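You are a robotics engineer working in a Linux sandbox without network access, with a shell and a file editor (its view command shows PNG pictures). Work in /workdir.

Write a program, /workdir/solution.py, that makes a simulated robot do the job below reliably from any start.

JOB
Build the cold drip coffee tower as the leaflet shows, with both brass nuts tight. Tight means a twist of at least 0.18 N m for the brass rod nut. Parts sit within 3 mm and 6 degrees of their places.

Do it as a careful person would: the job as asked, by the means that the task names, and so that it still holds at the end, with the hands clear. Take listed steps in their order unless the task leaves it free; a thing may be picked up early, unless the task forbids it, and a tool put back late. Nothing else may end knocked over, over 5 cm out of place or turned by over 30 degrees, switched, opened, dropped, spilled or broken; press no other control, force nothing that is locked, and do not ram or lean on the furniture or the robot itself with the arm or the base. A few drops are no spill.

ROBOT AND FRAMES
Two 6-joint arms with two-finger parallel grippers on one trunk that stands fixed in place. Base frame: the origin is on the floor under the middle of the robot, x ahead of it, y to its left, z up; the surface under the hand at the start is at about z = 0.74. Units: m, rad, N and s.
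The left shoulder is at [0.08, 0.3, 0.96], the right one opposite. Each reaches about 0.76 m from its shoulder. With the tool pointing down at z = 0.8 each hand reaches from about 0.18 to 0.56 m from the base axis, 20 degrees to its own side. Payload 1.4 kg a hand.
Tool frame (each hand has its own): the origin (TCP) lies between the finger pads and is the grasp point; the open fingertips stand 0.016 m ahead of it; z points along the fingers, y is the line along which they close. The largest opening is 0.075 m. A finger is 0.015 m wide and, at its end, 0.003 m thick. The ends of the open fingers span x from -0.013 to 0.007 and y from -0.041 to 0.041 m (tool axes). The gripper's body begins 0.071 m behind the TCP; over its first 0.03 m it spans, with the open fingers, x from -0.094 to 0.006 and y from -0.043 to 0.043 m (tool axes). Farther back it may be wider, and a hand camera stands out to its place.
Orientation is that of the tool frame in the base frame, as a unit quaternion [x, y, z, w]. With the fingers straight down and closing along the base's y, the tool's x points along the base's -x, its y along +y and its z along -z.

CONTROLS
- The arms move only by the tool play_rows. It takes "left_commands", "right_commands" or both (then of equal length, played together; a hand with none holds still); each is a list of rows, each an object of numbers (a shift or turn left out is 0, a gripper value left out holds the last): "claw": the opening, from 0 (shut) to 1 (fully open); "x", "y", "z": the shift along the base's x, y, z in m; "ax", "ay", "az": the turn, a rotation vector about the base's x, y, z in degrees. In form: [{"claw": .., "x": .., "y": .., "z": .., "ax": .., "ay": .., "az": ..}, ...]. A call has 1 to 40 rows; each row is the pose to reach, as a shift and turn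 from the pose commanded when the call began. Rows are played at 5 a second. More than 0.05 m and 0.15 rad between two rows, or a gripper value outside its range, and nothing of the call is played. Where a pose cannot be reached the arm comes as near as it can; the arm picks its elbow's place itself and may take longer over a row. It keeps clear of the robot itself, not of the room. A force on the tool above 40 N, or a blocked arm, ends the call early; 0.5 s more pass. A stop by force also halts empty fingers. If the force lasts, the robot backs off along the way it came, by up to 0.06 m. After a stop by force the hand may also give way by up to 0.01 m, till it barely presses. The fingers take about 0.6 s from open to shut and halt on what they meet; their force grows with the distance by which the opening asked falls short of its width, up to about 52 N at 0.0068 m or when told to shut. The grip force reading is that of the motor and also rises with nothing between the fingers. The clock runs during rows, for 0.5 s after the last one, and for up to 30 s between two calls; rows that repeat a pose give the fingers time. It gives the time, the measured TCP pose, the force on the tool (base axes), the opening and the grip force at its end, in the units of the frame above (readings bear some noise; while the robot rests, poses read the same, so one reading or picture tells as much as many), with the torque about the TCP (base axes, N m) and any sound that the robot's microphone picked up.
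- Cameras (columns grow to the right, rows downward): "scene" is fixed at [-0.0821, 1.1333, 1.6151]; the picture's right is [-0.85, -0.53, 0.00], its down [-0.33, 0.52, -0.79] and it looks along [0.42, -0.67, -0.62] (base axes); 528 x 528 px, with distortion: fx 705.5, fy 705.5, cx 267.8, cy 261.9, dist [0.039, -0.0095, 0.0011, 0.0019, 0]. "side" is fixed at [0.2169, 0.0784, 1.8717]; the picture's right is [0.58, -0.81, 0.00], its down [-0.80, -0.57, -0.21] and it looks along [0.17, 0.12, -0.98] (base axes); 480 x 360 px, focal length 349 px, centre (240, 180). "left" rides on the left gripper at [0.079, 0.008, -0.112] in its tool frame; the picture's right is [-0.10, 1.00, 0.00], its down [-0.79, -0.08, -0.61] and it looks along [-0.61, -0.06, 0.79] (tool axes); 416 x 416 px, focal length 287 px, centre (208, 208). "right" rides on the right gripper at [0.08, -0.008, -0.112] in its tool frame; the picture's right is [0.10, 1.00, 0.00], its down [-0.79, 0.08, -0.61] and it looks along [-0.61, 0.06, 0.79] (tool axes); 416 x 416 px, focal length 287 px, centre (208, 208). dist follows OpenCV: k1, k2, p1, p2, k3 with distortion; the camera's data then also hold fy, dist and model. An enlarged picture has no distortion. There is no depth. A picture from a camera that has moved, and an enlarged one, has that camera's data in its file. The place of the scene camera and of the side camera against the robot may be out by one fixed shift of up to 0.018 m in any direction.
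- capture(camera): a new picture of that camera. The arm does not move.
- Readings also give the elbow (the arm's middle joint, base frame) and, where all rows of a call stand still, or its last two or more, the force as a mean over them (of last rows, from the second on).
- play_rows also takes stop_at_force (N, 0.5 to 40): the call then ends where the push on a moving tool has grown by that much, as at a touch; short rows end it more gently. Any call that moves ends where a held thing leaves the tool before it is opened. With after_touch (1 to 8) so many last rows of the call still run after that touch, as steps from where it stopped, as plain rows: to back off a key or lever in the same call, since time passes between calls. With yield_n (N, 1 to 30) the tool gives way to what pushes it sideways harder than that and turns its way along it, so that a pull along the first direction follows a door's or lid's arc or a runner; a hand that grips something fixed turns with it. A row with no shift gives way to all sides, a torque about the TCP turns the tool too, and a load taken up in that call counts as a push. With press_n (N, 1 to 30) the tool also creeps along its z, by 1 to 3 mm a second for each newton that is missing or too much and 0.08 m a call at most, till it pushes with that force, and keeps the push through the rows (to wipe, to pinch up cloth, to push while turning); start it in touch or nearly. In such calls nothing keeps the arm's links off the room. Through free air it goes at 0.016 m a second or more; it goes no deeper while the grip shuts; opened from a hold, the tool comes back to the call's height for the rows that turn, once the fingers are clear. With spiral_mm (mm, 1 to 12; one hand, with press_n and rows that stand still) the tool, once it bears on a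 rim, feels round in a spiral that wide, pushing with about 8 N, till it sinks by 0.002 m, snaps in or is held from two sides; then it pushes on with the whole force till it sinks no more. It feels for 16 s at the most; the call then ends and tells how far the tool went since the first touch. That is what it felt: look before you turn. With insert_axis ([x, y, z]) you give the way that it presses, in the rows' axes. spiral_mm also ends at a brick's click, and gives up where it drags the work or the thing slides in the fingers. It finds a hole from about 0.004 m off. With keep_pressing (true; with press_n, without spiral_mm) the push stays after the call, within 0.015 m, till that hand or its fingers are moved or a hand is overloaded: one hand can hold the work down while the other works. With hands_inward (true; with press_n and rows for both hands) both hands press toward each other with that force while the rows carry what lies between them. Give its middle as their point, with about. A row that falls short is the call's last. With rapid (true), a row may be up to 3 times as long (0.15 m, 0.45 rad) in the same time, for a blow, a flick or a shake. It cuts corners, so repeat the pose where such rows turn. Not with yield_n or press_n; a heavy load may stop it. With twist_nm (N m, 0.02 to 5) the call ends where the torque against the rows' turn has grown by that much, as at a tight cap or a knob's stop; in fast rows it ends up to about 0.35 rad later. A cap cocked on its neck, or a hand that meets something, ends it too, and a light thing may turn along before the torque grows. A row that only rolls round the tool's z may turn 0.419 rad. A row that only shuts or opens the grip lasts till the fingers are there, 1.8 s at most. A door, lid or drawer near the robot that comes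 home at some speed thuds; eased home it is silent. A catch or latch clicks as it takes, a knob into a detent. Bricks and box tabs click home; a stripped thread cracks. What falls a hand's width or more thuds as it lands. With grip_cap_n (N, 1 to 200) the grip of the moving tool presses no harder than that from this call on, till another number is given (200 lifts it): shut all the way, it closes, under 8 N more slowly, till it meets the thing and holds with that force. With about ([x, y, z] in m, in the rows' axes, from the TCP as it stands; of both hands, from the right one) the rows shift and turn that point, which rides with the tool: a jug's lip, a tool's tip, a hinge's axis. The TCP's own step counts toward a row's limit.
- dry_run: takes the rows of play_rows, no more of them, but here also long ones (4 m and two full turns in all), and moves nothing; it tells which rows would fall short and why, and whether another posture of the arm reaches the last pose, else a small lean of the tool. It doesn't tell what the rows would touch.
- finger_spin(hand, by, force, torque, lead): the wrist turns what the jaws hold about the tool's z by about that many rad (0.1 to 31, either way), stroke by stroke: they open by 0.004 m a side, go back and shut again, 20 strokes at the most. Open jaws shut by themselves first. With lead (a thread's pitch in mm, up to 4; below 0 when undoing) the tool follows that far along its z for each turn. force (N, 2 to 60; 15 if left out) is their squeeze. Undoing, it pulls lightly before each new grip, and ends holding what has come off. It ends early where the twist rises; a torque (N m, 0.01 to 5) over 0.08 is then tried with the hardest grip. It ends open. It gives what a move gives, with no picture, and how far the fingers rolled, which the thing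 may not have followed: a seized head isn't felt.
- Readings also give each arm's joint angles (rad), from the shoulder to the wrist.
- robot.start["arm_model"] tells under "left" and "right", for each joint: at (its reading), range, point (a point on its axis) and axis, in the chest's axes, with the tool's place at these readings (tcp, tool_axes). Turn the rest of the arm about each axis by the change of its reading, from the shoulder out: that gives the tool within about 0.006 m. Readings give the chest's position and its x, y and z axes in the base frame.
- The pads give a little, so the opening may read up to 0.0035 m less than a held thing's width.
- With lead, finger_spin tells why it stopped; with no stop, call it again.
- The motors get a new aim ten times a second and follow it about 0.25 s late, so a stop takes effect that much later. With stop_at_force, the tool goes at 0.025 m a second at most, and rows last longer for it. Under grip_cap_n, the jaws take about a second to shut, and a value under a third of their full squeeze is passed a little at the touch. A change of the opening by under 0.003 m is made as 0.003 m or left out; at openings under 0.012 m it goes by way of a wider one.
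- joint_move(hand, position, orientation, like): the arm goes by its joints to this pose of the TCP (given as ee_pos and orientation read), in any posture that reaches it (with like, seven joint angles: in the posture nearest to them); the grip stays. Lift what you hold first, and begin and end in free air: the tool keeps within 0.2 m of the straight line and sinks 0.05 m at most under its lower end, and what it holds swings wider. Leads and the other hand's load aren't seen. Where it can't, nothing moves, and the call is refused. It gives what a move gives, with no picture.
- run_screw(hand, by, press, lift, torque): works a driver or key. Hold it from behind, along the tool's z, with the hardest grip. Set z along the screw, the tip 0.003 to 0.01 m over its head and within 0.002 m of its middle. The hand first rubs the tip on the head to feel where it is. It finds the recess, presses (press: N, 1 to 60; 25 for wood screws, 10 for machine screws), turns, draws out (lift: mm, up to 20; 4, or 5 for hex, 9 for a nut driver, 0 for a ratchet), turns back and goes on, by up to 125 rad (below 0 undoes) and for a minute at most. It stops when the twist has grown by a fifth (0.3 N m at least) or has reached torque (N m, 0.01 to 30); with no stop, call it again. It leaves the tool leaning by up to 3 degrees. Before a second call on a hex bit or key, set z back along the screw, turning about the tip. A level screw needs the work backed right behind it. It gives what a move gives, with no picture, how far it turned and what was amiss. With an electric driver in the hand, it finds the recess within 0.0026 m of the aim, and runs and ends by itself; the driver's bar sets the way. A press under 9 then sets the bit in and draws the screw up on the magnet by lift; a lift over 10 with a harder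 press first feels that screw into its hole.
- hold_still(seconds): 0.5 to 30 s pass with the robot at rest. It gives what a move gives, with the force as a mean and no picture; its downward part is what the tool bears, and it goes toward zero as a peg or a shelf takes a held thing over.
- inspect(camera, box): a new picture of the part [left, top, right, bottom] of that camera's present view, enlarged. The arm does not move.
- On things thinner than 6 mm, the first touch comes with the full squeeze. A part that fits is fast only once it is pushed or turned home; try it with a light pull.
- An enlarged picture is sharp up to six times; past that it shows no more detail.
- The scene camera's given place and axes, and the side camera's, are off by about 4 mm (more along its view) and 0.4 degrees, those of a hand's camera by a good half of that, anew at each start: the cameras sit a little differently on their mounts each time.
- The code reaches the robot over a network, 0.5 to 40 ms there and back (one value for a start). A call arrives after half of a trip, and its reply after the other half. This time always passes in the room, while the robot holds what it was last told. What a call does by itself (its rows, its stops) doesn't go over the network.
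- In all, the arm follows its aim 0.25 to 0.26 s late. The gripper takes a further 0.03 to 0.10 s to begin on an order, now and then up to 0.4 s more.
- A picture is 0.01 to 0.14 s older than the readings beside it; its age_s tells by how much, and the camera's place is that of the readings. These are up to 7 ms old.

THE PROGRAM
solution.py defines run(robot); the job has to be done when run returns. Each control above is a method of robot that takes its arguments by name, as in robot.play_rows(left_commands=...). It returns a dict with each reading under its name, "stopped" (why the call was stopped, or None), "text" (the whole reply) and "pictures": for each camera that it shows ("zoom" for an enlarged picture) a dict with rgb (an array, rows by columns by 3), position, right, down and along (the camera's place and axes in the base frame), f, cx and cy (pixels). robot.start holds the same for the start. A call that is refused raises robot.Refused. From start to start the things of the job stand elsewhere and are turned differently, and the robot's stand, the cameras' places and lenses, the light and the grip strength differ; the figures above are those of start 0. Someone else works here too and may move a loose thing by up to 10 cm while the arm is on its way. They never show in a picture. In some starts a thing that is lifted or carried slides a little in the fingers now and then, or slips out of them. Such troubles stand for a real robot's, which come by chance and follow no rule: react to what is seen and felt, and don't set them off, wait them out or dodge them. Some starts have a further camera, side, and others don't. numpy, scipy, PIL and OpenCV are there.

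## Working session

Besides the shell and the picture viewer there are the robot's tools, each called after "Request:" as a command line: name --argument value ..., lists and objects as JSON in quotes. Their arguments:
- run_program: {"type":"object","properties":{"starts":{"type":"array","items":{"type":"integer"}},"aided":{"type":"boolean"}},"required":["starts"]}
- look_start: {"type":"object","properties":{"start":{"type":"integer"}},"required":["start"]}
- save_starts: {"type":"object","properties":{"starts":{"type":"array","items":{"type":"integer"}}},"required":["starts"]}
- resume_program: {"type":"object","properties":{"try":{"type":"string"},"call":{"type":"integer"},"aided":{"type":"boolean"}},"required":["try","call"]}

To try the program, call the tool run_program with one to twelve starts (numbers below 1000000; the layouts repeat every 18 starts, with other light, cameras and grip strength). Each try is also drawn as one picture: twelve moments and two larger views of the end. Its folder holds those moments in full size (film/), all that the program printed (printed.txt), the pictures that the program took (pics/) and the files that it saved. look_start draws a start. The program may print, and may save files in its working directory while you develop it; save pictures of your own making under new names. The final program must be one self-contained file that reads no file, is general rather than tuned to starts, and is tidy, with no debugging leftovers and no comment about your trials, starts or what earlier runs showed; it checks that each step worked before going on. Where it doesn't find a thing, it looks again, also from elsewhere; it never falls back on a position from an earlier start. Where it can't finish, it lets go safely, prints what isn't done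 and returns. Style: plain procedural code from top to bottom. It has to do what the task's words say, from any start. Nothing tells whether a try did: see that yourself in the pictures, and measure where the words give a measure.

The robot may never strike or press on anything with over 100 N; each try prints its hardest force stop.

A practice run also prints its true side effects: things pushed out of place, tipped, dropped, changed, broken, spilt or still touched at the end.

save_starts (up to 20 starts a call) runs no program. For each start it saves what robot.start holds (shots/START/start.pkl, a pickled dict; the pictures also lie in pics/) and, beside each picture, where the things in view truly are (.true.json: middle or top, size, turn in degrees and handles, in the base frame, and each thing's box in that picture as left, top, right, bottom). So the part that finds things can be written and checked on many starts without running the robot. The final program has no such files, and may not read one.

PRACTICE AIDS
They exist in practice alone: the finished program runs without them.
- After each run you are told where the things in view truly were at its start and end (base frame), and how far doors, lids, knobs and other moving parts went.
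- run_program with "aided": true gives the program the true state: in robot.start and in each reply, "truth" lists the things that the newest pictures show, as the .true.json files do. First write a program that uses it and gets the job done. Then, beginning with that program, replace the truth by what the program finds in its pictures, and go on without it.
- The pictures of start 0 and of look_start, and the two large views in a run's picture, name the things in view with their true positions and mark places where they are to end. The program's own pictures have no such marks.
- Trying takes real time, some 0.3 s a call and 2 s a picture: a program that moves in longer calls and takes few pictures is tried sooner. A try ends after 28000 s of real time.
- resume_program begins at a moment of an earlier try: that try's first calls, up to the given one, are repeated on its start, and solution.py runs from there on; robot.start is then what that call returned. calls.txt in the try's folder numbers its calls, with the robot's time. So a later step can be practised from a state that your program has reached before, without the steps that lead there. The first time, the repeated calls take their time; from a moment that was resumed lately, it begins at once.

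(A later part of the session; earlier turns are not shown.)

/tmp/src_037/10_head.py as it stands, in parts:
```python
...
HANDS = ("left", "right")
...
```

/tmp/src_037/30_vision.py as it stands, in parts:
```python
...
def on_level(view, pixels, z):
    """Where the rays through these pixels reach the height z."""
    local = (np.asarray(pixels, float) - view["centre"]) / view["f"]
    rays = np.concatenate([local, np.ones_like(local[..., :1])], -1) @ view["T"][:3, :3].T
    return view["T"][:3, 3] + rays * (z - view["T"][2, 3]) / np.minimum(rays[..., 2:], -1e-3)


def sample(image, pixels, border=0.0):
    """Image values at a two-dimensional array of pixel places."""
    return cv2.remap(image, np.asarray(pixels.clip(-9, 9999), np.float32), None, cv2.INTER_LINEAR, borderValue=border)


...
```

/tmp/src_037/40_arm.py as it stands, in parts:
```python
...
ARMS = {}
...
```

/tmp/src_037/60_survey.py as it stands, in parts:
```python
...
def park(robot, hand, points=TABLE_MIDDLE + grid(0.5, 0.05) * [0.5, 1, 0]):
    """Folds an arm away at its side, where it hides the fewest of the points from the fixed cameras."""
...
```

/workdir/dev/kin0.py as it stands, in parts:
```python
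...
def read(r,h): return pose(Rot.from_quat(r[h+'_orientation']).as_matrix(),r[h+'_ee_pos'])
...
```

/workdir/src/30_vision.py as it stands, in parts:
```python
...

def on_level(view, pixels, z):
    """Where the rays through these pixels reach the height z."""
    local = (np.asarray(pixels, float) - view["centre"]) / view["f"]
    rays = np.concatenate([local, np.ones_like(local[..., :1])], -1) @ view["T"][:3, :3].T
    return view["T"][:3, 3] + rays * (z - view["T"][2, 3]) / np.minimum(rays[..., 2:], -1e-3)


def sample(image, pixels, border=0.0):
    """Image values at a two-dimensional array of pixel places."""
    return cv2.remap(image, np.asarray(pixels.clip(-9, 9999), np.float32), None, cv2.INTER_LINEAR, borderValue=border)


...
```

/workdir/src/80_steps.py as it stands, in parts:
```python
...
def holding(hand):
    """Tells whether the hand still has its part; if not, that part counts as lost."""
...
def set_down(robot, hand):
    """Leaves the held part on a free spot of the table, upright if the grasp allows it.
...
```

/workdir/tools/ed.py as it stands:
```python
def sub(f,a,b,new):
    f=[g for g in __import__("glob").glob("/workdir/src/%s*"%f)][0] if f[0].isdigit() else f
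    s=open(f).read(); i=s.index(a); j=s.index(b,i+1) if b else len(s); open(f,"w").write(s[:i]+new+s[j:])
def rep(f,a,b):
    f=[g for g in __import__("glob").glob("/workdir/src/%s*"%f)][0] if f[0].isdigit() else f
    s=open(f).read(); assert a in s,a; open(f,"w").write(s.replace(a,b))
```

```bash
cd /workdir && cat src/65_watch.py src/70_grasp.py
```

```text
# ---------------------------------------------------------------- keeping track of the parts

def can_see(camera, thing):
    lens = lens_now(camera)
    view = hide_arms(dict(lens, camera=camera, clear=np.ones(lens["size"][::-1], np.uint8)))
    points = outline(view, thing, surroundings())[0]
    return len(points) > 0 and sample(view["clear"], project(view, points)[None]).sum() > 15


def watch(robot, thing, centre, radius):
    """Views of a ball round centre, from every camera that has some of the thing in sight."""
    return [take_view(robot, camera, centre, radius) for camera in (*HANDS, *FIXED_CAMERAS) if can_see(camera, thing)]


def tower():
    return [thing for thing in THINGS if "seat" in thing]


def loosen_tower(shift):
    """Lets the base slide on the table by about so many mm, with what sits on it."""
    base, loose = the("base")["T"], []
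    for thing in tower():
        thing["T"] = base @ thing["seat"]
        basis = np.eye(6)[:, [0, 1, 5]]
        basis[:3, 2] = np.cross(UP, thing["T"][:3, 3] - base[:3, 3])
        slack = 0 if thing["kind"] == "base" else 1.5 if is_vessel(thing) else 0.5
        loose.append(loosen(thing, (slack, slack, 0), 0, ("tower", np.zeros(3), basis * [MM, MM, 0.6 * DEG] * shift)))
    return loose


def loosen_views(views):
    return [loosen(view, *((1.5, 0.2) if view["camera"] in HANDS else (0.3, 0))) for view in views]


def refit(views, thing, freedom, slide=0.2):
    """Fits a thing anew, and the tower, which may have slid by some mm, while the other things
    steady the views. Tells from how many sides the thing is then plainly seen: 0, 1 or 2."""
    fit(views, landmarks(), loosen_views(views) + loosen_tower(slide) + [freedom], (6, 4, 2.5, 1.5, 1.5), surroundings())
    sights = []
    for view in views:
        share, visible = support([view], thing, surroundings())
        if share > least_support(thing) + 0.05 and visible * min(1, pixels_per_mm(view, thing)) > 0.13:
            sights.append(unit(middle_of(thing) - view["T"][:3, 3]))
    if any(np.linalg.norm(np.cross(a, b)) > 0.4 for a in sights for b in sights):
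        return 2
    return int(support(views, thing, surroundings())[0] > least_support(thing))


def best_fit(views, thing, starts, freedom, others):
    """Fits a thing from each of some poses, and leaves it where the views bear it out best."""
    ends = []
    for start in starts:
        thing["T"] = start
        fit(views, [thing], [freedom(thing, 8)], (8, 5, 3, 2), others)
        ends.append((support(views, thing, others, 2)[0], thing["T"]))
    thing["T"] = max(ends, key=lambda end: end[0])[1]


def tower_in_place(views, least):
    shares, visible = np.transpose([support(views, thing, surroundings()) for thing in tower()
                                    if thing["kind"] in ("base", "long", "short", "yoke")])
    return (shares - least) @ visible > -0.03


def find_tower(robot):
    """Follows the tower to where it has slid."""
    base = the("base")
    before = base["T"]
    views = watch(robot, base, middle_of(base), 0.22)
    starts = candidates(views, "base", before[:3, 3], 0.1, [])
    starts += [before @ upright(0, 0, 0, yaw * DEG) for yaw in (0, -6, 6)]
    best_fit(views, base, starts, on_table, without(surroundings(), *tower()))
    base["T"] = upright(*base["T"][:3, 3], yaw_of(before) + wrap(yaw_of(base["T"]) - yaw_of(before), np.pi))
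    fit(views, tower(), loosen_tower(3), (6, 4, 2), surroundings())


def examine(robot, part, centre, slide):
    """Measures the pose of a part that is off the table against the things round centre, also if it lies
    well off where it was thought to be. Returns the views, and from how many sides it was seen."""
    views, expected = watch(robot, part, centre, 0.11), part["T"]
    sides = refit(views, part, in_the_air(part), slide)
    if not tower_in_place(views, 0.65):
        part["T"] = expected
        find_tower(robot)
        views = [dict(view, T=lens_now(view["camera"])["T"]) for view in views]
        sides = refit(views, part, in_the_air(part), 1.5)
        if not tower_in_place(views, 0.5):
            return views, 0
    if sides < 2 or support(views, part, surroundings())[0] < least_support(part) + 0.15:
        twists = np.vstack([np.eye(6), -np.eye(6)]) * np.repeat([9 * MM, 14 * DEG], 3)
        pivot = upright(0, 0, SHAPES[part["kind"]]["height"] * 0.75)
        starts = [part["T"]] + [twisted(expected @ pivot, twist) @ inverse(pivot) for twist in twists]
        trial = dict(part)
        best_fit(views, trial, starts, in_the_air, without(surroundings(), part))
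        shares = [support(views, thing, without(surroundings(), part))[0] for thing in (part, trial)]
        if shares[1] > max(shares[0] + 0.12, least_support(part) + 0.1):
            part["T"] = trial["T"]
            sides = refit(views, part, in_the_air(part))
    return views, sides


def arm_error(views, hand, point):
    """By how much the hand truly stands off its reckoned place, near a point."""
    for view in views:
        if view["camera"] == hand:
            return apply(view["T"] @ inverse(lens_now(hand)["T"]), point) - point
    return np.zeros(3)


def find_again(views, part, reach, leans=(0,), level=TABLE):
    """Seeks a part round its last place."""
    THINGS[:] = without(THINGS, part)
    views = [dict(view) for view in views]
    fit(views, landmarks(), loosen_views(views), (6, 4, 2), surroundings())
    found = hunt(views, part["kind"], np.r_[part["T"][:2, 3], level], reach, leans)
    part.update(found or {})
    THINGS.append(part)
    return found is not None


def notice_moves(views, centre):
    """Follows loose parts near centre that someone has moved. Tells whether there were any."""
    moved = False
    for part in [t for t in loose_parts() if np.linalg.norm(t["T"][:3, 3] - centre) < 0.25]:
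        before, (share, visible) = part["T"], support(views, part, surroundings(), 3)
        if visible > 0.5 and share < least_support(part) and find_again(views, part, 0.12) \
                and np.linalg.norm(twist_between(before, part["T"]) * [1, 1, 0, 0, 0, 0.06]) > 0.015:
            moved = True
        else:
            part["T"] = before
    return moved


def search_for(robot, part):
    """Looks for a lost part, upright or toppled: with all cameras, then from other places, and last on top of other things."""
    centre, leans = np.r_[part["T"][:2, 3], TABLE], (0, *TOPPLED.get(part["kind"], ()))
    hands = sorted(HANDS, key=lambda h: -SIDE[h] * centre[1])
    park(robot, hands[1], centre[None])
    look_at(robot, hands[0], centre, bearing(hands[0], centre), 0.9)
    close = [take_view(robot, camera, centre, 0.2) for camera in (hands[0], *FIXED_CAMERAS)]
    if find_again(close, part, 0.15, leans):
        return True
    for hand in HANDS:
        park(robot, hand)
    views = [take_mosaic(robot, camera) for camera in FIXED_CAMERAS]
    for hand in hands:
        if find_again(views, part, 2 * TABLE_REACH, leans):
            return True
        targets = [centre, centre] + [np.array([x, y * SIDE[hand], TABLE]) for x in (0.35, 0.65) for y in (0.15, 0.5)]
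        for target, aside in zip(targets, (-0.9, 0.9, 0, 0, 0, 0)):
            if look_at(robot, hand, target, bearing(hand, target) + aside, 1.0):
                views.append(take_view(robot, hand))
        park(robot, hand)
    return find_again(views, part, 2 * TABLE_REACH, leans) or find_again(close + views, part, 0.3, leans, TABLE + 0.018)


def mottle(view, nut):
    """How unevenly bright the upper end of a standing nut is: its cap is plain, unlike the end with the hole."""
    face = middle_of(nut) + UP * SHAPES["nut"]["height"] / 2 + grid(6 * MM, 0.5 * MM)
    dark, bright = np.percentile(sample(view["rgb"], project(view, face)[None]).sum(2), (5, 95))
    return (bright - dark) / (bright + 1)


def way_up(views, part):
    """The pose that suits the views best: on either end, or else the one that the part was found in."""
    poses = [resting(part["kind"], *middle_of(part)[:2], 0, lean) for lean in (0, np.pi)]
    if min(np.abs((T - part["T"])[:3, 2:]).max() for T in poses) > 0.004:
        poses.append(part["T"])
    shares, mottles = np.zeros(len(poses)), []
    for view in views:
        for i, T in enumerate(poses):
            trial = dict(part, T=T)
            fit([view], [trial], [on_table(trial, 8)], (6, 4, 2.5, 1.5), without(THINGS, part))
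            shares[i] += support([view], trial, without(THINGS, part), 0.7)[0]
            if part["kind"] == "nut" and i == 0:
                mottles.append(mottle(view, trial))
    return poses[int(min(mottles) > 0.5) if mottles and shares.argmax() < 2 else shares.argmax()]


def check_way_up(robot, part):
    """Tells from close, low views which way up a squat part lies after a fall, and notes its pose."""
    centre, views = middle_of(part), []
    hand = "left" if centre[1] > 0 else "right"
    for aside in (-0.6, 0.6):
        if look_at(robot, hand, centre, bearing(hand, centre) + aside, 0.4):
            views.append(take_view(robot, hand, centre, 0.06))
    part["T"] = way_up(views, part)


def recover(robot, part):
    """Finds a part anew if it is lost. Tells whether its pose is then known."""
    if part["T"][2, 3] < TABLE + 0.012 and lean_of(part["T"]) < 0.3:
        part["T"] = upright(*middle_of(part)[:2], TABLE, yaw_of(part["T"]))
    if part.pop("lost", False) and not search_for(robot, part):
        return False
    if part.get("fallen") and part["kind"] in ("nut", "lid", "spreader"):
        check_way_up(robot, part)
        part["fallen"] = shows_yaw(part)
    return True


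# ---------------------------------------------------------------- choosing grasps

# For each kind: how high over its foot the fingertips end and how wide it is there (mm), and the squeeze (N).
GRIPS = {"mat": (3.5, 58, 20), "beaker": (35, 56, 25), "long": (76, 26, 48), "short": (50, 26, 48),
         "yoke": (2, 68, 48), "cup": (30, 54, 25), "sieve": (32, 12, 25), "spreader": (5, 56, 25),
         "nut": (3, 26, 25), "flask": (50, 56, 25), "valve": (88, 12, 48), "lid": (5.5, 58, 25)}
TILTS = np.r_[-24:42:7, 44:86:4] * DEG
HEADINGS = np.arange(0, 360, 6) * DEG


def grasps(kind, tilts=TILTS):
    """Tool poses in a part's own frame, by tilt and heading."""
    heights = (GRIPS[kind][0] + 5 * (np.cos(tilts) + np.abs(np.sin(tilts)))) * MM
    return np.array([[tool_pose(UP * height, heading, tilt) @ pose(np.eye(3), -PAD) for heading in HEADINGS]
                     for height, tilt in zip(heights, tilts)])


def wide_opening(kind):
    return min(FULL_OPENING, (GRIPS[kind][1] + 20) * MM)


def narrow_opening(kind):
    return min(FULL_OPENING, (GRIPS[kind][1] + (6 if kind == "mat" else 10)) * MM)


def on_tower(T):
    return T[2, 3] > TABLE + 0.012 and lean_of(T) < 1


def taking_opening(kind, T):
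    return narrow_opening(kind) if on_tower(T) else wide_opening(kind)


def strain(hand, tools, drop, lift, opening, things):
    """How awkward it is to bring the tool down from lift over each pose, to it or to a height of up
    to drop over it; infinite where it can't be done. Returns the costs for some such heights, and these."""
    ends = drop * np.array([1, 0.7, 0.45, 0.2, 0] if drop else [0])
    room, free, elbow, costs = np.inf, 0.04, np.inf, []
    for z in np.r_[np.linspace(lift, drop + 0.012, 3), ends]:
        links = solve_joints(hand, shifted(tools, UP * z))
        room, elbow = np.minimum(room, joint_room(hand, links)), np.minimum(elbow, links[..., 2])
        free = np.where(room > 0.03, free, 0.0)
        free[free > MM] = np.minimum(free[free > MM], clearance(hand, links[free > MM], opening, things))
        cost = 0.1 / room.clip(0.03) + 4 * MM / free.clip(MM)
        cost += 11 * (0.95 - elbow).clip(0) ** 2 + 25 * (STEADY_ELBOW - elbow).clip(0)
        costs.append(np.where(free > MM, cost + links[..., 4:] ** 2 @ [1, 0.15] + 4 * np.sqrt(z) + 80 * z, np.inf))
    return np.array(costs[3:]), ends


def strain_at(hand, part, T, drop, lift, opening):
    things = without(THINGS, part) + [dict(part, T=T)]
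    costs = strain(hand, T @ grasps(part["kind"]), drop, lift, opening, things)[0]
    return costs.min(0) + 0.5 * (TILTS[:, None] - 0.3) ** 2


def taking_strain(hand, part, T):
    """The strain of each grasp on a part that stands at T; grasps like those that failed cost more.
    On the tower, the fingertips may come to rest on a rim a little short of their usual depth."""
    kind = part["kind"]
    alike = [np.linalg.norm((T @ grasps(kind) - tool) * [1, 1, 1, 10], axis=(2, 3)) < 0.6 for tool in part.get("failed", [])]
    return strain_at(hand, part, T, 3 * MM * on_tower(T), hover_height(kind), taking_opening(kind, T)) + 2 * sum(alike)


def over_stroke(costs, angle):
    """For each heading, the worst cost along a clockwise turn by this angle."""
    return np.max([np.roll(costs, k, -1) for k in range(round(angle / HEADINGS[1]) + 1)], 0)


def best_grasp(kind, taking, leaving):
    """The cost and index of the best grasp for both ends of a move. Only the yoke's heading carries over."""
    if kind == "yoke":
        total = taking + np.minimum(leaving, np.roll(leaving, len(HEADINGS) // 2, 1))
    else:
        total = taking + leaving.min(1, keepdims=True)
    return total.min(), np.unravel_index(total.argmin(), total.shape)


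def hover_height(kind):
    return max(0.04, SHAPES[kind]["height"] - GRIPS[kind][0] * MM + 0.02)


def free_spots(part, hands):
    """Poses on the table, in front of the base and beside it, where the part would stand well clear of all else;
    those that are handiest for the hands come first."""
    base, form = the("base")["T"][:3, 3], SHAPES[part["kind"]]
    spots = np.array([upright(base[0] + x, base[1] + y, TABLE, RANDOM.uniform(0, 2 * np.pi))
                      for x in np.arange(form["radius"] - 0.215, 0.13, 0.035) for y in np.arange(-0.45, 0.46, 0.035)
                      if x < -0.1 or abs(y) > 0.2])
    spots = spots[room_around(apply_each(spots, form["points"][::7]), 0.0, without(surroundings(), part)) > 0.03]
    reaches = np.array([np.linalg.norm((spots - ARMS[hand]["mount"])[:, :2, 3], axis=1) for hand in hands])
    return spots[np.argsort(np.abs(reaches - 0.42).max(0) + RANDOM.uniform(0, 0.1, len(spots)))]


def plan_move(part, place):
    """The hand and grasp with which to take a part, and where to bring it: to its place if one grasp
    serves both ends, else to a spot on the table where it can be taken anew. None if there is no way."""
    kind = part["kind"]
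    taking = {hand: taking_strain(hand, part, part["T"]) for hand in HANDS}
    leaving = {hand: over_stroke(strain_at(hand, part, pose_of(place), place["drop"], place["over"] + 0.02,
                                           narrow_opening(kind)), place["turn"]) for hand in HANDS}
    takers, leavers = ([hand for hand in HANDS if np.isfinite(costs[hand].min())] for costs in (taking, leaving))
    if not (takers and leavers):
        return None
    cost, index, hand = min(best_grasp(kind, taking[hand], leaving[hand]) + (hand,) for hand in HANDS)
    plans = [(cost, hand, grasps(kind)[index], place)]
    if cost > 2.5 + sum(min(costs[hand].min() for hand in HANDS) for costs in (taking, leaving)):
        for T in free_spots(part, [min(HANDS, key=lambda h: costs[h].min()) for costs in (taking, leaving)])[:20]:
            between = {hand: taking_strain(hand, part, T) for hand in {*takers, *leavers}}
            cost, index, hand = min(best_grasp(kind, taking[hand], between[hand]) + (hand,) for hand in takers)
            cost += min(best_grasp(kind, between[h], leaving[h])[0] for h in leavers)
            if np.isfinite(cost):
                plans.append((cost + 1.5, hand, grasps(kind)[index], table_place(T)))
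            if len(plans) == 5:
                break
    cost, *plan = min(plans, key=lambda plan: plan[0])
    return plan if np.isfinite(cost) else None


def slope_cost(tools):
    """Fingers that close on a sloping line would catch under a round part."""
    return 40 * tools[..., 2, 1] ** 2


def plan_righting(part):
    """The hand and grasp with which to take a toppled part, and a place on the table where it is let go:
    upright if that can be done, else on its side, or tipped so far that it sinks onto its foot. None if there is no way."""
    kind = part["kind"]
    lift, opening, tools = hover_height(kind), wide_opening(kind), grasps(kind, np.arange(-148, 149, 4) * DEG)
    takes = part["T"] @ tools
    takes[..., 2, 3] += (TABLE + 9 * MM - apply_each(takes, PAD[None])[..., 0, 2]).clip(0)
    taking = {hand: strain(hand, takes, 0, lift, opening, THINGS)[0][0] + slope_cost(takes) for hand in HANDS}
    for lean, drop in ((0, 4.5 * MM), (TOPPLED[kind][0], 4.5 * MM) if kind in TOPPLED else (65, 0.03)):
        plans = [(np.inf,)]
        for hand in [hand for hand in HANDS if np.isfinite(taking[hand].min())]:
            rows = np.isfinite(taking[hand].min(1))
            for spot in free_spots(part, [hand])[:6]:
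                poses = np.array([resting(kind, *spot[:2, 3], yaw, lean * DEG) @ upright(0, 0, 0, spin)
                                  for yaw in HEADINGS for spin in (0, np.pi)])
                leaving = strain(hand, poses @ tools[rows, :1], drop, lift + drop, opening, without(THINGS, part))[0].min(0)
                # With its foot away from the robot, a lying part is easiest to stand up.
                leaving += 2 * poses[:, :3, 2] @ turn(UP * bearing(hand, spot[:3, 3]))[:, 0] * (kind in TOPPLED)
                cost, index = best_grasp(kind, taking[hand][rows], leaving)
                plans.append((cost, hand, inverse(part["T"]) @ takes[rows][index],
                              table_place(poses[leaving[index[0]].argmin()], drop)))
        cost, *plan = min(plans, key=lambda plan: plan[0])
        if np.isfinite(cost):
            return plan
    return None


def table_place(T, drop=4.5 * MM):
    return {"T": T, "gate": 0.0, "over": drop + 0.01, "drop": drop, "turn": 0.0, "leeway": 6 * MM}


def pose_of(place):
    """A place on the tower goes with the part that it lies on."""
    return place["on"]["T"] @ inverse(place["on"]["seat"]) @ place["seat"] if "seat" in place else place["T"]
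```

```bash
cd /workdir && cat src/60_survey.py; tools/build.sh final; awk 'length>130' solution.py | wc -l; python3 -m pyflakes solution.py 2>&1 | head; python3 - <<'E'
import ast,re
s=open('/workdir/solution.py').read(); t=ast.parse(s)
names=[n.name for n in t.body if isinstance(n,ast.FunctionDef)]+[x.id for n in t.body if isinstance(n,ast.Assign) for tt in n.targets for x in ast.walk(tt) if isinstance(x,ast.Name)]
print([n for n in names if len(re.findall(r'\b%s\b'%n,s))<2])
E
grep -n "print(\|open(" solution.py
```

```text
# ---------------------------------------------------------------- finding the things

FIXED_CAMERAS = {}
HAND_LENSES = {}
SEARCH_ORDER = ("leaflet", "base", "yoke", "yoke", "long", "long", "short", "short", "lid", "mat", "spreader",
                "valve", "flask", "beaker", "cup", "nut", "nut", "sieve")
SEARCH_YAWS = {"leaflet": range(-48, 49, 4), "base": range(0, 180, 8), "yoke": range(0, 180, 10)}
TABLE_MIDDLE, TABLE_REACH = np.array([0.55, 0.0, TABLE]), 0.85
# Postures of the left arm, high over everything, from which its camera sweeps its half of the table.
OVERLOOKS = np.array([(1.0, -0.3, 1.8, 1.4, 0.4, 1.5), (0.4, 0.5, 0.9, 1.4, 0.3, 1.1), (-0.7, 0.0, 1.6, 1.2, -0.3, 1.5),
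                      (-0.3, -0.2, 1.8, 1.35, 0.0, 0.0), (-0.8, -0.3, 1.8, 1.4, -0.1, -1.2),
                      (-0.3, 0.3, 1.2, 1.3, -0.3, -1.5), (0.8, 0.1, 1.6, 1.2, 0.5, -1.4), (0.7, -0.2, 1.8, 1.35, 0.0, 0.0)])


def lens_now(camera):
    if camera in FIXED_CAMERAS:
        return FIXED_CAMERAS[camera]
    return dict(HAND_LENSES[camera], T=tool_now(camera) @ ARMS[camera]["camera"])


def hide_arms(view):
    """Takes the arms out of a view's clear part. Round the fingers, what is plainly too bright or colourful stays."""
    fingers = dict(view, clear=np.ones_like(view["clear"]))
    for hand in HANDS:
        for centres, (_, side, piece) in zip(body_at(hand, links_now(hand), ARMS[hand]["opening"]), BODY):
            cover(fingers if side else view, centres, piece[:, 3] * 1.15 + (1 if hand == view["camera"] else 2) * MM)
    if "maps" in view:
        colourful = sum(view["maps"][m] // 4 for m in (WOOD, CORK, BRASS, BLUE)) > 38
        plain = view["rgb"].max(2) > np.where(colourful, 45, 130)
        view["clear"] &= fingers["clear"] | cv2.erode(plain.astype(np.uint8), np.ones((5, 5)))
    return view


def park(robot, hand, points=TABLE_MIDDLE + grid(0.5, 0.05) * [0.5, 1, 0]):
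    """Folds an arm away at its side, where it hides the fewest of the points from the fixed cameras."""
    postures = np.array([(yaw * SIDE[hand], -0.45, 1.95, 1.4, 0, 0) for yaw in (1.3, 0.7, 1.9)])
    hidden = sum(in_the_way(hand, postures[:, None], lens["T"][:3, 3], points).mean(1) for lens in FIXED_CAMERAS.values())
    goal = postures[np.argmin(hidden + np.array([0, 0.02, 0.05]))]
    parked = np.abs(links_now(hand) - goal).max() < 0.2 or travel(robot, hand, goal)
    if parked:
        anchor_aim(robot, hand)
    return parked


def take_view(robot, camera, centre=None, radius=0.0):
    """A new view of a camera, or an enlarged one of a ball round centre."""
    lens = lens_now(camera)
    share = 1.0
    if centre is not None:
        share = 2 * radius * lens["f"] / np.linalg.norm(centre - lens["T"][:3, 3]) / lens["size"].min()
    if share > 0.8 and camera in HANDS:
        picture = robot.capture(camera=camera)["pictures"][camera]
    else:
        half = lens["size"] * np.clip(share, 1 / 6, 0.8) / 2
        middle = np.clip(project(lens, centre), half, lens["size"] - half)
        box = np.r_[middle - half, middle + half].round().astype(int).tolist()
        picture = robot.inspect(camera=camera, box=box)["pictures"]["zoom"]
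    view = dict(make_view(picture, camera), T=lens["T"].copy())
    if camera in HANDS:
        view["gears"] = ARMS[camera]["gears"]
    return hide_arms(view)


def take_mosaic(robot, camera):
    """A fixed camera's whole view, three times as sharp."""
    w, h = (FIXED_CAMERAS[camera]["size"] // 3).tolist()
    tiles = [robot.inspect(camera=camera, box=[w * i, h * j, w * (i + 1), h * (j + 1)])["pictures"]["zoom"]
             for j in range(3) for i in range(3)]
    view = make_view(join_tiles(tiles, robot.start["pictures"][camera], 3), camera)
    return hide_arms(dict(view, T=FIXED_CAMERAS[camera]["T"].copy()))


def likely_places(view, kind, centre, reach, lean):
    """Patch by patch of the table, where a view looks most like a thing of this kind, and how much."""
    form = SHAPES[kind]
    step = max(2.5 * MM, form["radius"] / 22)
    shifts, patch = grid(17 * step, step), grid(15 * step + min(form["radius"], 0.03), step)
    shifts = shifts[np.abs(shifts).max(1) < 12.5 * step]
    found = []
    for spot in centre + grid(reach + 8 * step, 24 * step):
        pixels = project(view, spot + form["pieces"][0].mean(0) + patch)[None]
        clear = sample(view["clear"], pixels)
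        own, table = ((sample(view["maps"][m], pixels) * clear > 100).sum() for m in (form["material"][0], TABLETOP))
        if own > 5 and table > 0.15 * len(patch):
            for yaw in range(0, 360, 10) if lean % 180 else SEARCH_YAWS.get(kind, [0]):
                thing = {"kind": kind, "T": shifted(resting(kind, 0, 0, yaw * DEG, lean * DEG), spot - UP * TABLE)}
                scores = contrast(view, outline(view, thing), shifts, step)
                found.append((scores.max(), shifted(thing["T"], shifts[scores.argmax()])))
    return found


def least_support(thing):
    return 0.42 if is_vessel(thing) else 0.57


def candidates(views, kind, centre, reach, obstacles, lean=0):
    """The likeliest poses, apart from each other and from the obstacles, where a thing of this kind may stand."""
    places, poses = [place for view in views for place in likely_places(view, kind, centre, reach, lean)], []
    most = max(5, 2 * len(views))
    for score, T in sorted(places, key=lambda place: -place[0])[:12 * most]:
        new = all(np.linalg.norm((T - other)[:3, 2:] * [0.03, 1]) > 0.02 for other in poses)
        if new and score > 0.1 and len(poses) < most and room_around(apply(T, SHAPES[kind]["points"]), 0.0, obstacles) > -4 * MM:
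            poses.append(T)
    return poses


def glassiness(views, thing):
    """How much a vessel's body looks like glass, from 0 to 1; its band alone doesn't tell which way it lies."""
    form = SHAPES[thing["kind"]]
    body = apply(thing["T"], form["points"][form["material"] == GLASS][::13] * [0.7, 0.7, 1])
    glass, clear = np.hstack([[sample(image, project(view, body)[None])[0] for image in (view["maps"][GLASS], view["clear"])]
                              for view in views])
    return np.average(glass / 255, weights=clear + 1e-9)


def blank_out(views, kind, under):
    """The views without the known things; of those under the sought one, only what looks like it is taken out."""
    views = [dict(view, clear=view["clear"].copy()) for view in views]
    pieces = [apply(thing["T"], piece) for thing in without(surroundings(), *under) for piece in SHAPES[thing["kind"]]["pieces"]]
    for thing in under:
        form = SHAPES[thing["kind"]]
        pieces.append(apply(thing["T"], form["points"][form["material"] == SHAPES[kind]["material"][0]]))
    for view in views:
        for piece in pieces:
            cover(view, piece[::3], 0.8 * MM)
    return views


def hunt(views, kind, centre=TABLE_MIDDLE, reach=TABLE_REACH, leans=(0,)):
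    """Seeks a thing that rests on the table or, round a centre over the table, at some slant on other things."""
    under = landmarks() if centre[2] > TABLE else []
    views = blank_out(views, kind, under)
    best, best_score = None, 0.0
    slides = np.arange(-4, 5) * 0.04 if kind == "leaflet" else [0.0]
    starts = [T for lean in leans for T in candidates(views, kind, centre, reach, without(THINGS, *under), lean)]
    for T in [T @ upright(0, y, 0) for T in starts for y in slides]:
        thing = {"kind": kind, "T": T, "seat": np.eye(4)} if kind == "base" else {"kind": kind, "T": T}
        size = max(1.0, SHAPES[kind]["radius"] / 0.07)
        if under:
            fit(views, [thing], [in_the_air(thing, 10)], (10, 7, 4, 3, 2, 1.5), under)
        else:
            fit(views, [thing], [on_table(thing, 10 * size)], np.array([4, 3, 2, 1.5]) * size)
        share, visible = support(views, thing, under, 1.2 * size)
        share *= min(1, visible / (1.5 if under else 0.7))
        score = share + (glassiness(views, thing) if is_vessel(thing) else 0)
        if share > least_support(thing) and score > best_score:
            best, best_score = thing, score
    return best


def shows_yaw(thing):
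    return thing["kind"] in SEARCH_YAWS or np.sin(lean_of(thing["T"])) > 0.5


def on_table(thing, shift):
    return loosen(thing, (shift, shift, 0), (0, 0, shift * shows_yaw(thing)))


def in_the_air(thing, shift=3):
    return loosen(thing, shift, (shift, shift, shift * shows_yaw(thing)))


def missing_kinds():
    kinds = list(SEARCH_ORDER)
    for thing in THINGS:
        kinds.remove(thing["kind"])
    return kinds


def hunt_missing(views):
    for kind in missing_kinds():
        thing = hunt(views, kind)
        if thing:
            THINGS.append(thing)


def landmarks():
    return [thing for thing in THINGS if thing["kind"] != "leaflet"]


def loose_parts():
    return [thing for thing in landmarks() if "seat" not in thing]


def the(kind):
    return next(thing for thing in THINGS if thing["kind"] == kind)


def surroundings():
    return THINGS + [TRUNK]


def register(view):
    """Turns and shifts one view onto the known things. Tells whether it then suits them."""
    before = view["T"]
    aim_view(view, landmarks(), *((10, (-6, -3, 0, 3, 6)) if view["camera"] in HANDS else (4, (0,))))
    fit([view], landmarks(), [loosen(view, 15, 2)], (10, 8, 6, 4, 3), surroundings())
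    supports = [(thing, *support([view], thing, surroundings(), 2.5)) for thing in landmarks()]
    suits = [share > least_support(thing) + 0.1 for thing, share, visible in supports if visible > 0.5]
    if sum(suits) < max(3, 0.7 * len(suits)):
        view["T"] = before
        return False
    return True


def adjust_all(views, reaches):
    """Fits the things' places, the fixed cameras and both arms' calibrations to all views at once."""
    loose = [on_table(thing, 40) for thing in landmarks()]
    for view in views:
        if view["camera"] in HANDS:
            hand = view["camera"]
            camera, basis = camera_basis(hand, view["gears"])
            loose.append(dict(loosen(view, 0.6, 0.12, (hand, ARMS[hand]["calibration"], basis)), home=camera))
        else:
            loose.append(loosen(view, 20, 1))
    changes = fit(views, landmarks(), loose, reaches, surroundings())
    for hand, change in changes.items():
        calibrate(hand, ARMS[hand]["calibration"] + change)


def vantage(hand, target, azimuth, elevation):
    """A free posture in which the hand's camera looks at the target, as nearly as may be from these angles."""
    angles = RANDOM.uniform([-2.4, 0.25], [2.4, 1.3], (1200, 2))
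    sight = np.array([-np.sin(20 * DEG), 0, np.cos(20 * DEG)])
    tools = np.array([tool_pose(target, a, 70 * DEG - e)
                      @ pose(np.eye(3), -ARMS[hand]["camera"][:3, 3] - sight * RANDOM.uniform(0.24, 0.42))
                      for a, e in angles])
    links, eyes = solve_joints(hand, tools), (tools @ ARMS[hand]["camera"])[:, :3, 3]
    good = (joint_room(hand, links) > 0.1) & (links[:, 2] > STEADY_ELBOW)
    good &= ~in_the_way(OTHER[hand], links_now(OTHER[hand]), eyes, target)
    for thing in without(surroundings(), *landmarks()):
        good &= ~crossed(thing, target, eyes, np.full(len(tools), -1))
    good[good] = (travel_clearance(hand, links[good]) > 0.035) & (arms_apart(hand, links[good], links_now(OTHER[hand])) > 0.1)
    if not good.any():
        return None
    hiding = sum(in_the_way(hand, links[good], lens["T"][:3, 3], target) for lens in FIXED_CAMERAS.values())
    return links[good][(np.linalg.norm(wrap(angles[good] - [azimuth, elevation]), axis=1) + 0.4 * hiding).argmin()]


def look_at(robot, hand, target, azimuth, elevation):
    goal = vantage(hand, target, azimuth, elevation)
    return goal is not None and travel(robot, hand, goal, None if ARMS[hand]["held"] else FULL_OPENING)


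def bearing(hand, point):
    return np.arctan2(*(point - ARMS[hand]["mount"][:3, 3])[1::-1])


def sweep(robot, hand):
    """Views of the hand's half of the table; they also show where its fingertips are."""
    shots = []
    for posture in OVERLOOKS * [SIDE[hand], 1, 1, 1, SIDE[hand], SIDE[hand]]:
        if travel(robot, hand, posture, FULL_OPENING):
            shots.append((robot.capture(camera=hand)["pictures"][hand], ARMS[hand]["gears"]))
    park(robot, hand)
    TABLE_TINT[hand] = table_tint(np.hstack([picture["rgb"] for picture, _ in shots]))
    arm, tips = ARMS[hand], {"kind": "fingertips", "T": np.eye(4)}
    views = [dict(make_view(picture, hand), gears=gears, T=arm["given_camera"]) for picture, gears in shots]
    fit(views, [tips], [loosen(tips, 3)], (6, 6, 4, 3, 2, 1.5))
    arm["given_camera"] = inverse(tips["T"]) @ arm["given_camera"]
    calibrate(hand, arm["calibration"])
    return [dict(hide_arms(dict(view, T=lens_now(hand)["T"])), T=camera_basis(hand, view["gears"])[0]) for view in views]


def take_stock(views):
    """Seeks the missing things, and anew those that the views don't bear out well."""
    for thing in landmarks():
        share, visible = support(views, thing, surroundings())
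        if share < least_support(thing) + 0.12 or visible < 0.5:
            THINGS[:] = without(THINGS, thing)
    for leaflet in without(THINGS, *landmarks()):
        fit(views, [leaflet], [on_table(leaflet, 40)], (25, 12, 6), surroundings())
        if support(views, leaflet, surroundings(), 5)[0] < least_support(leaflet):
            THINGS[:] = landmarks()
    hunt_missing(views)


def piece_together(views):
    """Starts from the first view that shows enough things, and adds the views that suit what is known.
    Returns those views."""
    for first in views:
        THINGS.clear()
        hunt_missing([first])
        if len(landmarks()) > 5:
            break
    placed = [first]
    for _ in range(3):
        placed += [view for view in without(views, *placed) if register(view)]
        adjust_all(placed, (4, 3, 2))
        for view in without(views, *placed):
            if view["camera"] in HANDS:
                view["T"] = camera_basis(view["camera"], view["gears"])[0]
                if sum(other["camera"] == view["camera"] for other in placed) > 2:
                    placed.append(view)
        adjust_all(placed, (4, 2))
        take_stock(placed)
        if len(placed) == len(views):
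            break
    return placed


def survey(robot):
    """Finds all things and calibrates the arms and cameras on them. Tells whether no part is missing."""
    for camera, picture in robot.start["pictures"].items():
        if camera in HANDS:
            HAND_LENSES[camera] = lens_of(picture)
            set_up_arm(robot.start, camera)
        else:
            FIXED_CAMERAS[camera], TABLE_TINT[camera] = lens_of(picture), table_tint(picture["rgb"])
    for hand in HANDS:
        park(robot, hand)
    views = [take_mosaic(robot, camera) for camera in sorted(FIXED_CAMERAS)] + sweep(robot, "left") + sweep(robot, "right")
    views = piece_together(views)
    for attempt in range(3):
        for hand in HANDS:
            outermost = max(landmarks(), key=lambda thing: thing["T"][:2, 3] @ [1, SIDE[hand]])
            targets = [middle_of(thing) for thing in [outermost] + [t for t in THINGS if t["kind"] == "base"] * 2]
            if attempt:
                targets = [np.array([x, y * SIDE[hand], TABLE]) for x in (0.35, 0.65) for y in (0.1, 0.35, 0.6)]
            for target, aside in zip(targets, (0.0, -0.8, 0.8) * 2):
                if look_at(robot, hand, target, bearing(hand, target) + aside * (-1) ** attempt, 0.4 + 0.3 * attempt):
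                    views.append(take_view(robot, hand))
                    fit(views[-1:], landmarks(), [loosen(views[-1], 3, 0.5)], (8, 5, 3), surroundings())
            park(robot, hand)
        adjust_all(views, (2, 1.5, 1.5))
        take_stock(views)
        if not missing_kinds():
            break
    known = {view["camera"]: dict(FIXED_CAMERAS[view["camera"]], T=view["T"]) for view in views if "gears" not in view}
    FIXED_CAMERAS.clear()
    FIXED_CAMERAS.update(known)
    return missing_kinds() in ([], ["leaflet"])


2446 solution.py
0
python3.13: No module named pyflakes
['on_level', 'run']
2434:        print("Nothing built. Not found:", ", ".join(missing_kinds()))
2439:            print("Not done:", ", ".join(kind for kind, *_ in STEPS[number:]))
2444:                print("Not quite in its place:", kind)
```

```bash
cd /workdir && python3 - <<'E'
exec(open('tools/ed.py').read())
sub('30','def on_level(','def sample(','')
rep('90','''    for hand in HANDS:
        park(robot, hand)
''','''    for hand in HANDS:
        if holding(hand) and not set_down(robot, hand):
            print("No safe spot to let go of the", ARMS[hand]["held"]["kind"])
        park(robot, hand)
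''')
E
grep -n on_level dev/*.py tools/*.py | head -3; tail -22 src/90_run.py; tools/build.sh dev; rm -rf /tmp/src_039; cp -r src /tmp/src_039; df -h /workdir | tail -1
```

```text
        if kind != "nut" or tighten(robot, part):
            return True
    return False


def run(robot):
    if not survey(robot):
        print("Nothing built. Not found:", ", ".join(missing_kinds()))
        return
    clear_the_site(robot)
    for number, step in enumerate(STEPS):
        if not do_step(robot, *step):
            print("Not done:", ", ".join(kind for kind, *_ in STEPS[number:]))
            break
    else:
        for kind in NUDGES:
            if not recentre(robot, the(kind)):
                print("Not quite in its place:", kind)
    for hand in HANDS:
        if holding(hand) and not set_down(robot, hand):
            print("No safe spot to let go of the", ARMS[hand]["held"]["kind"])
        park(robot, hand)
2613 solution.py
/dev/vda        252G   17G   65G  21% /
```

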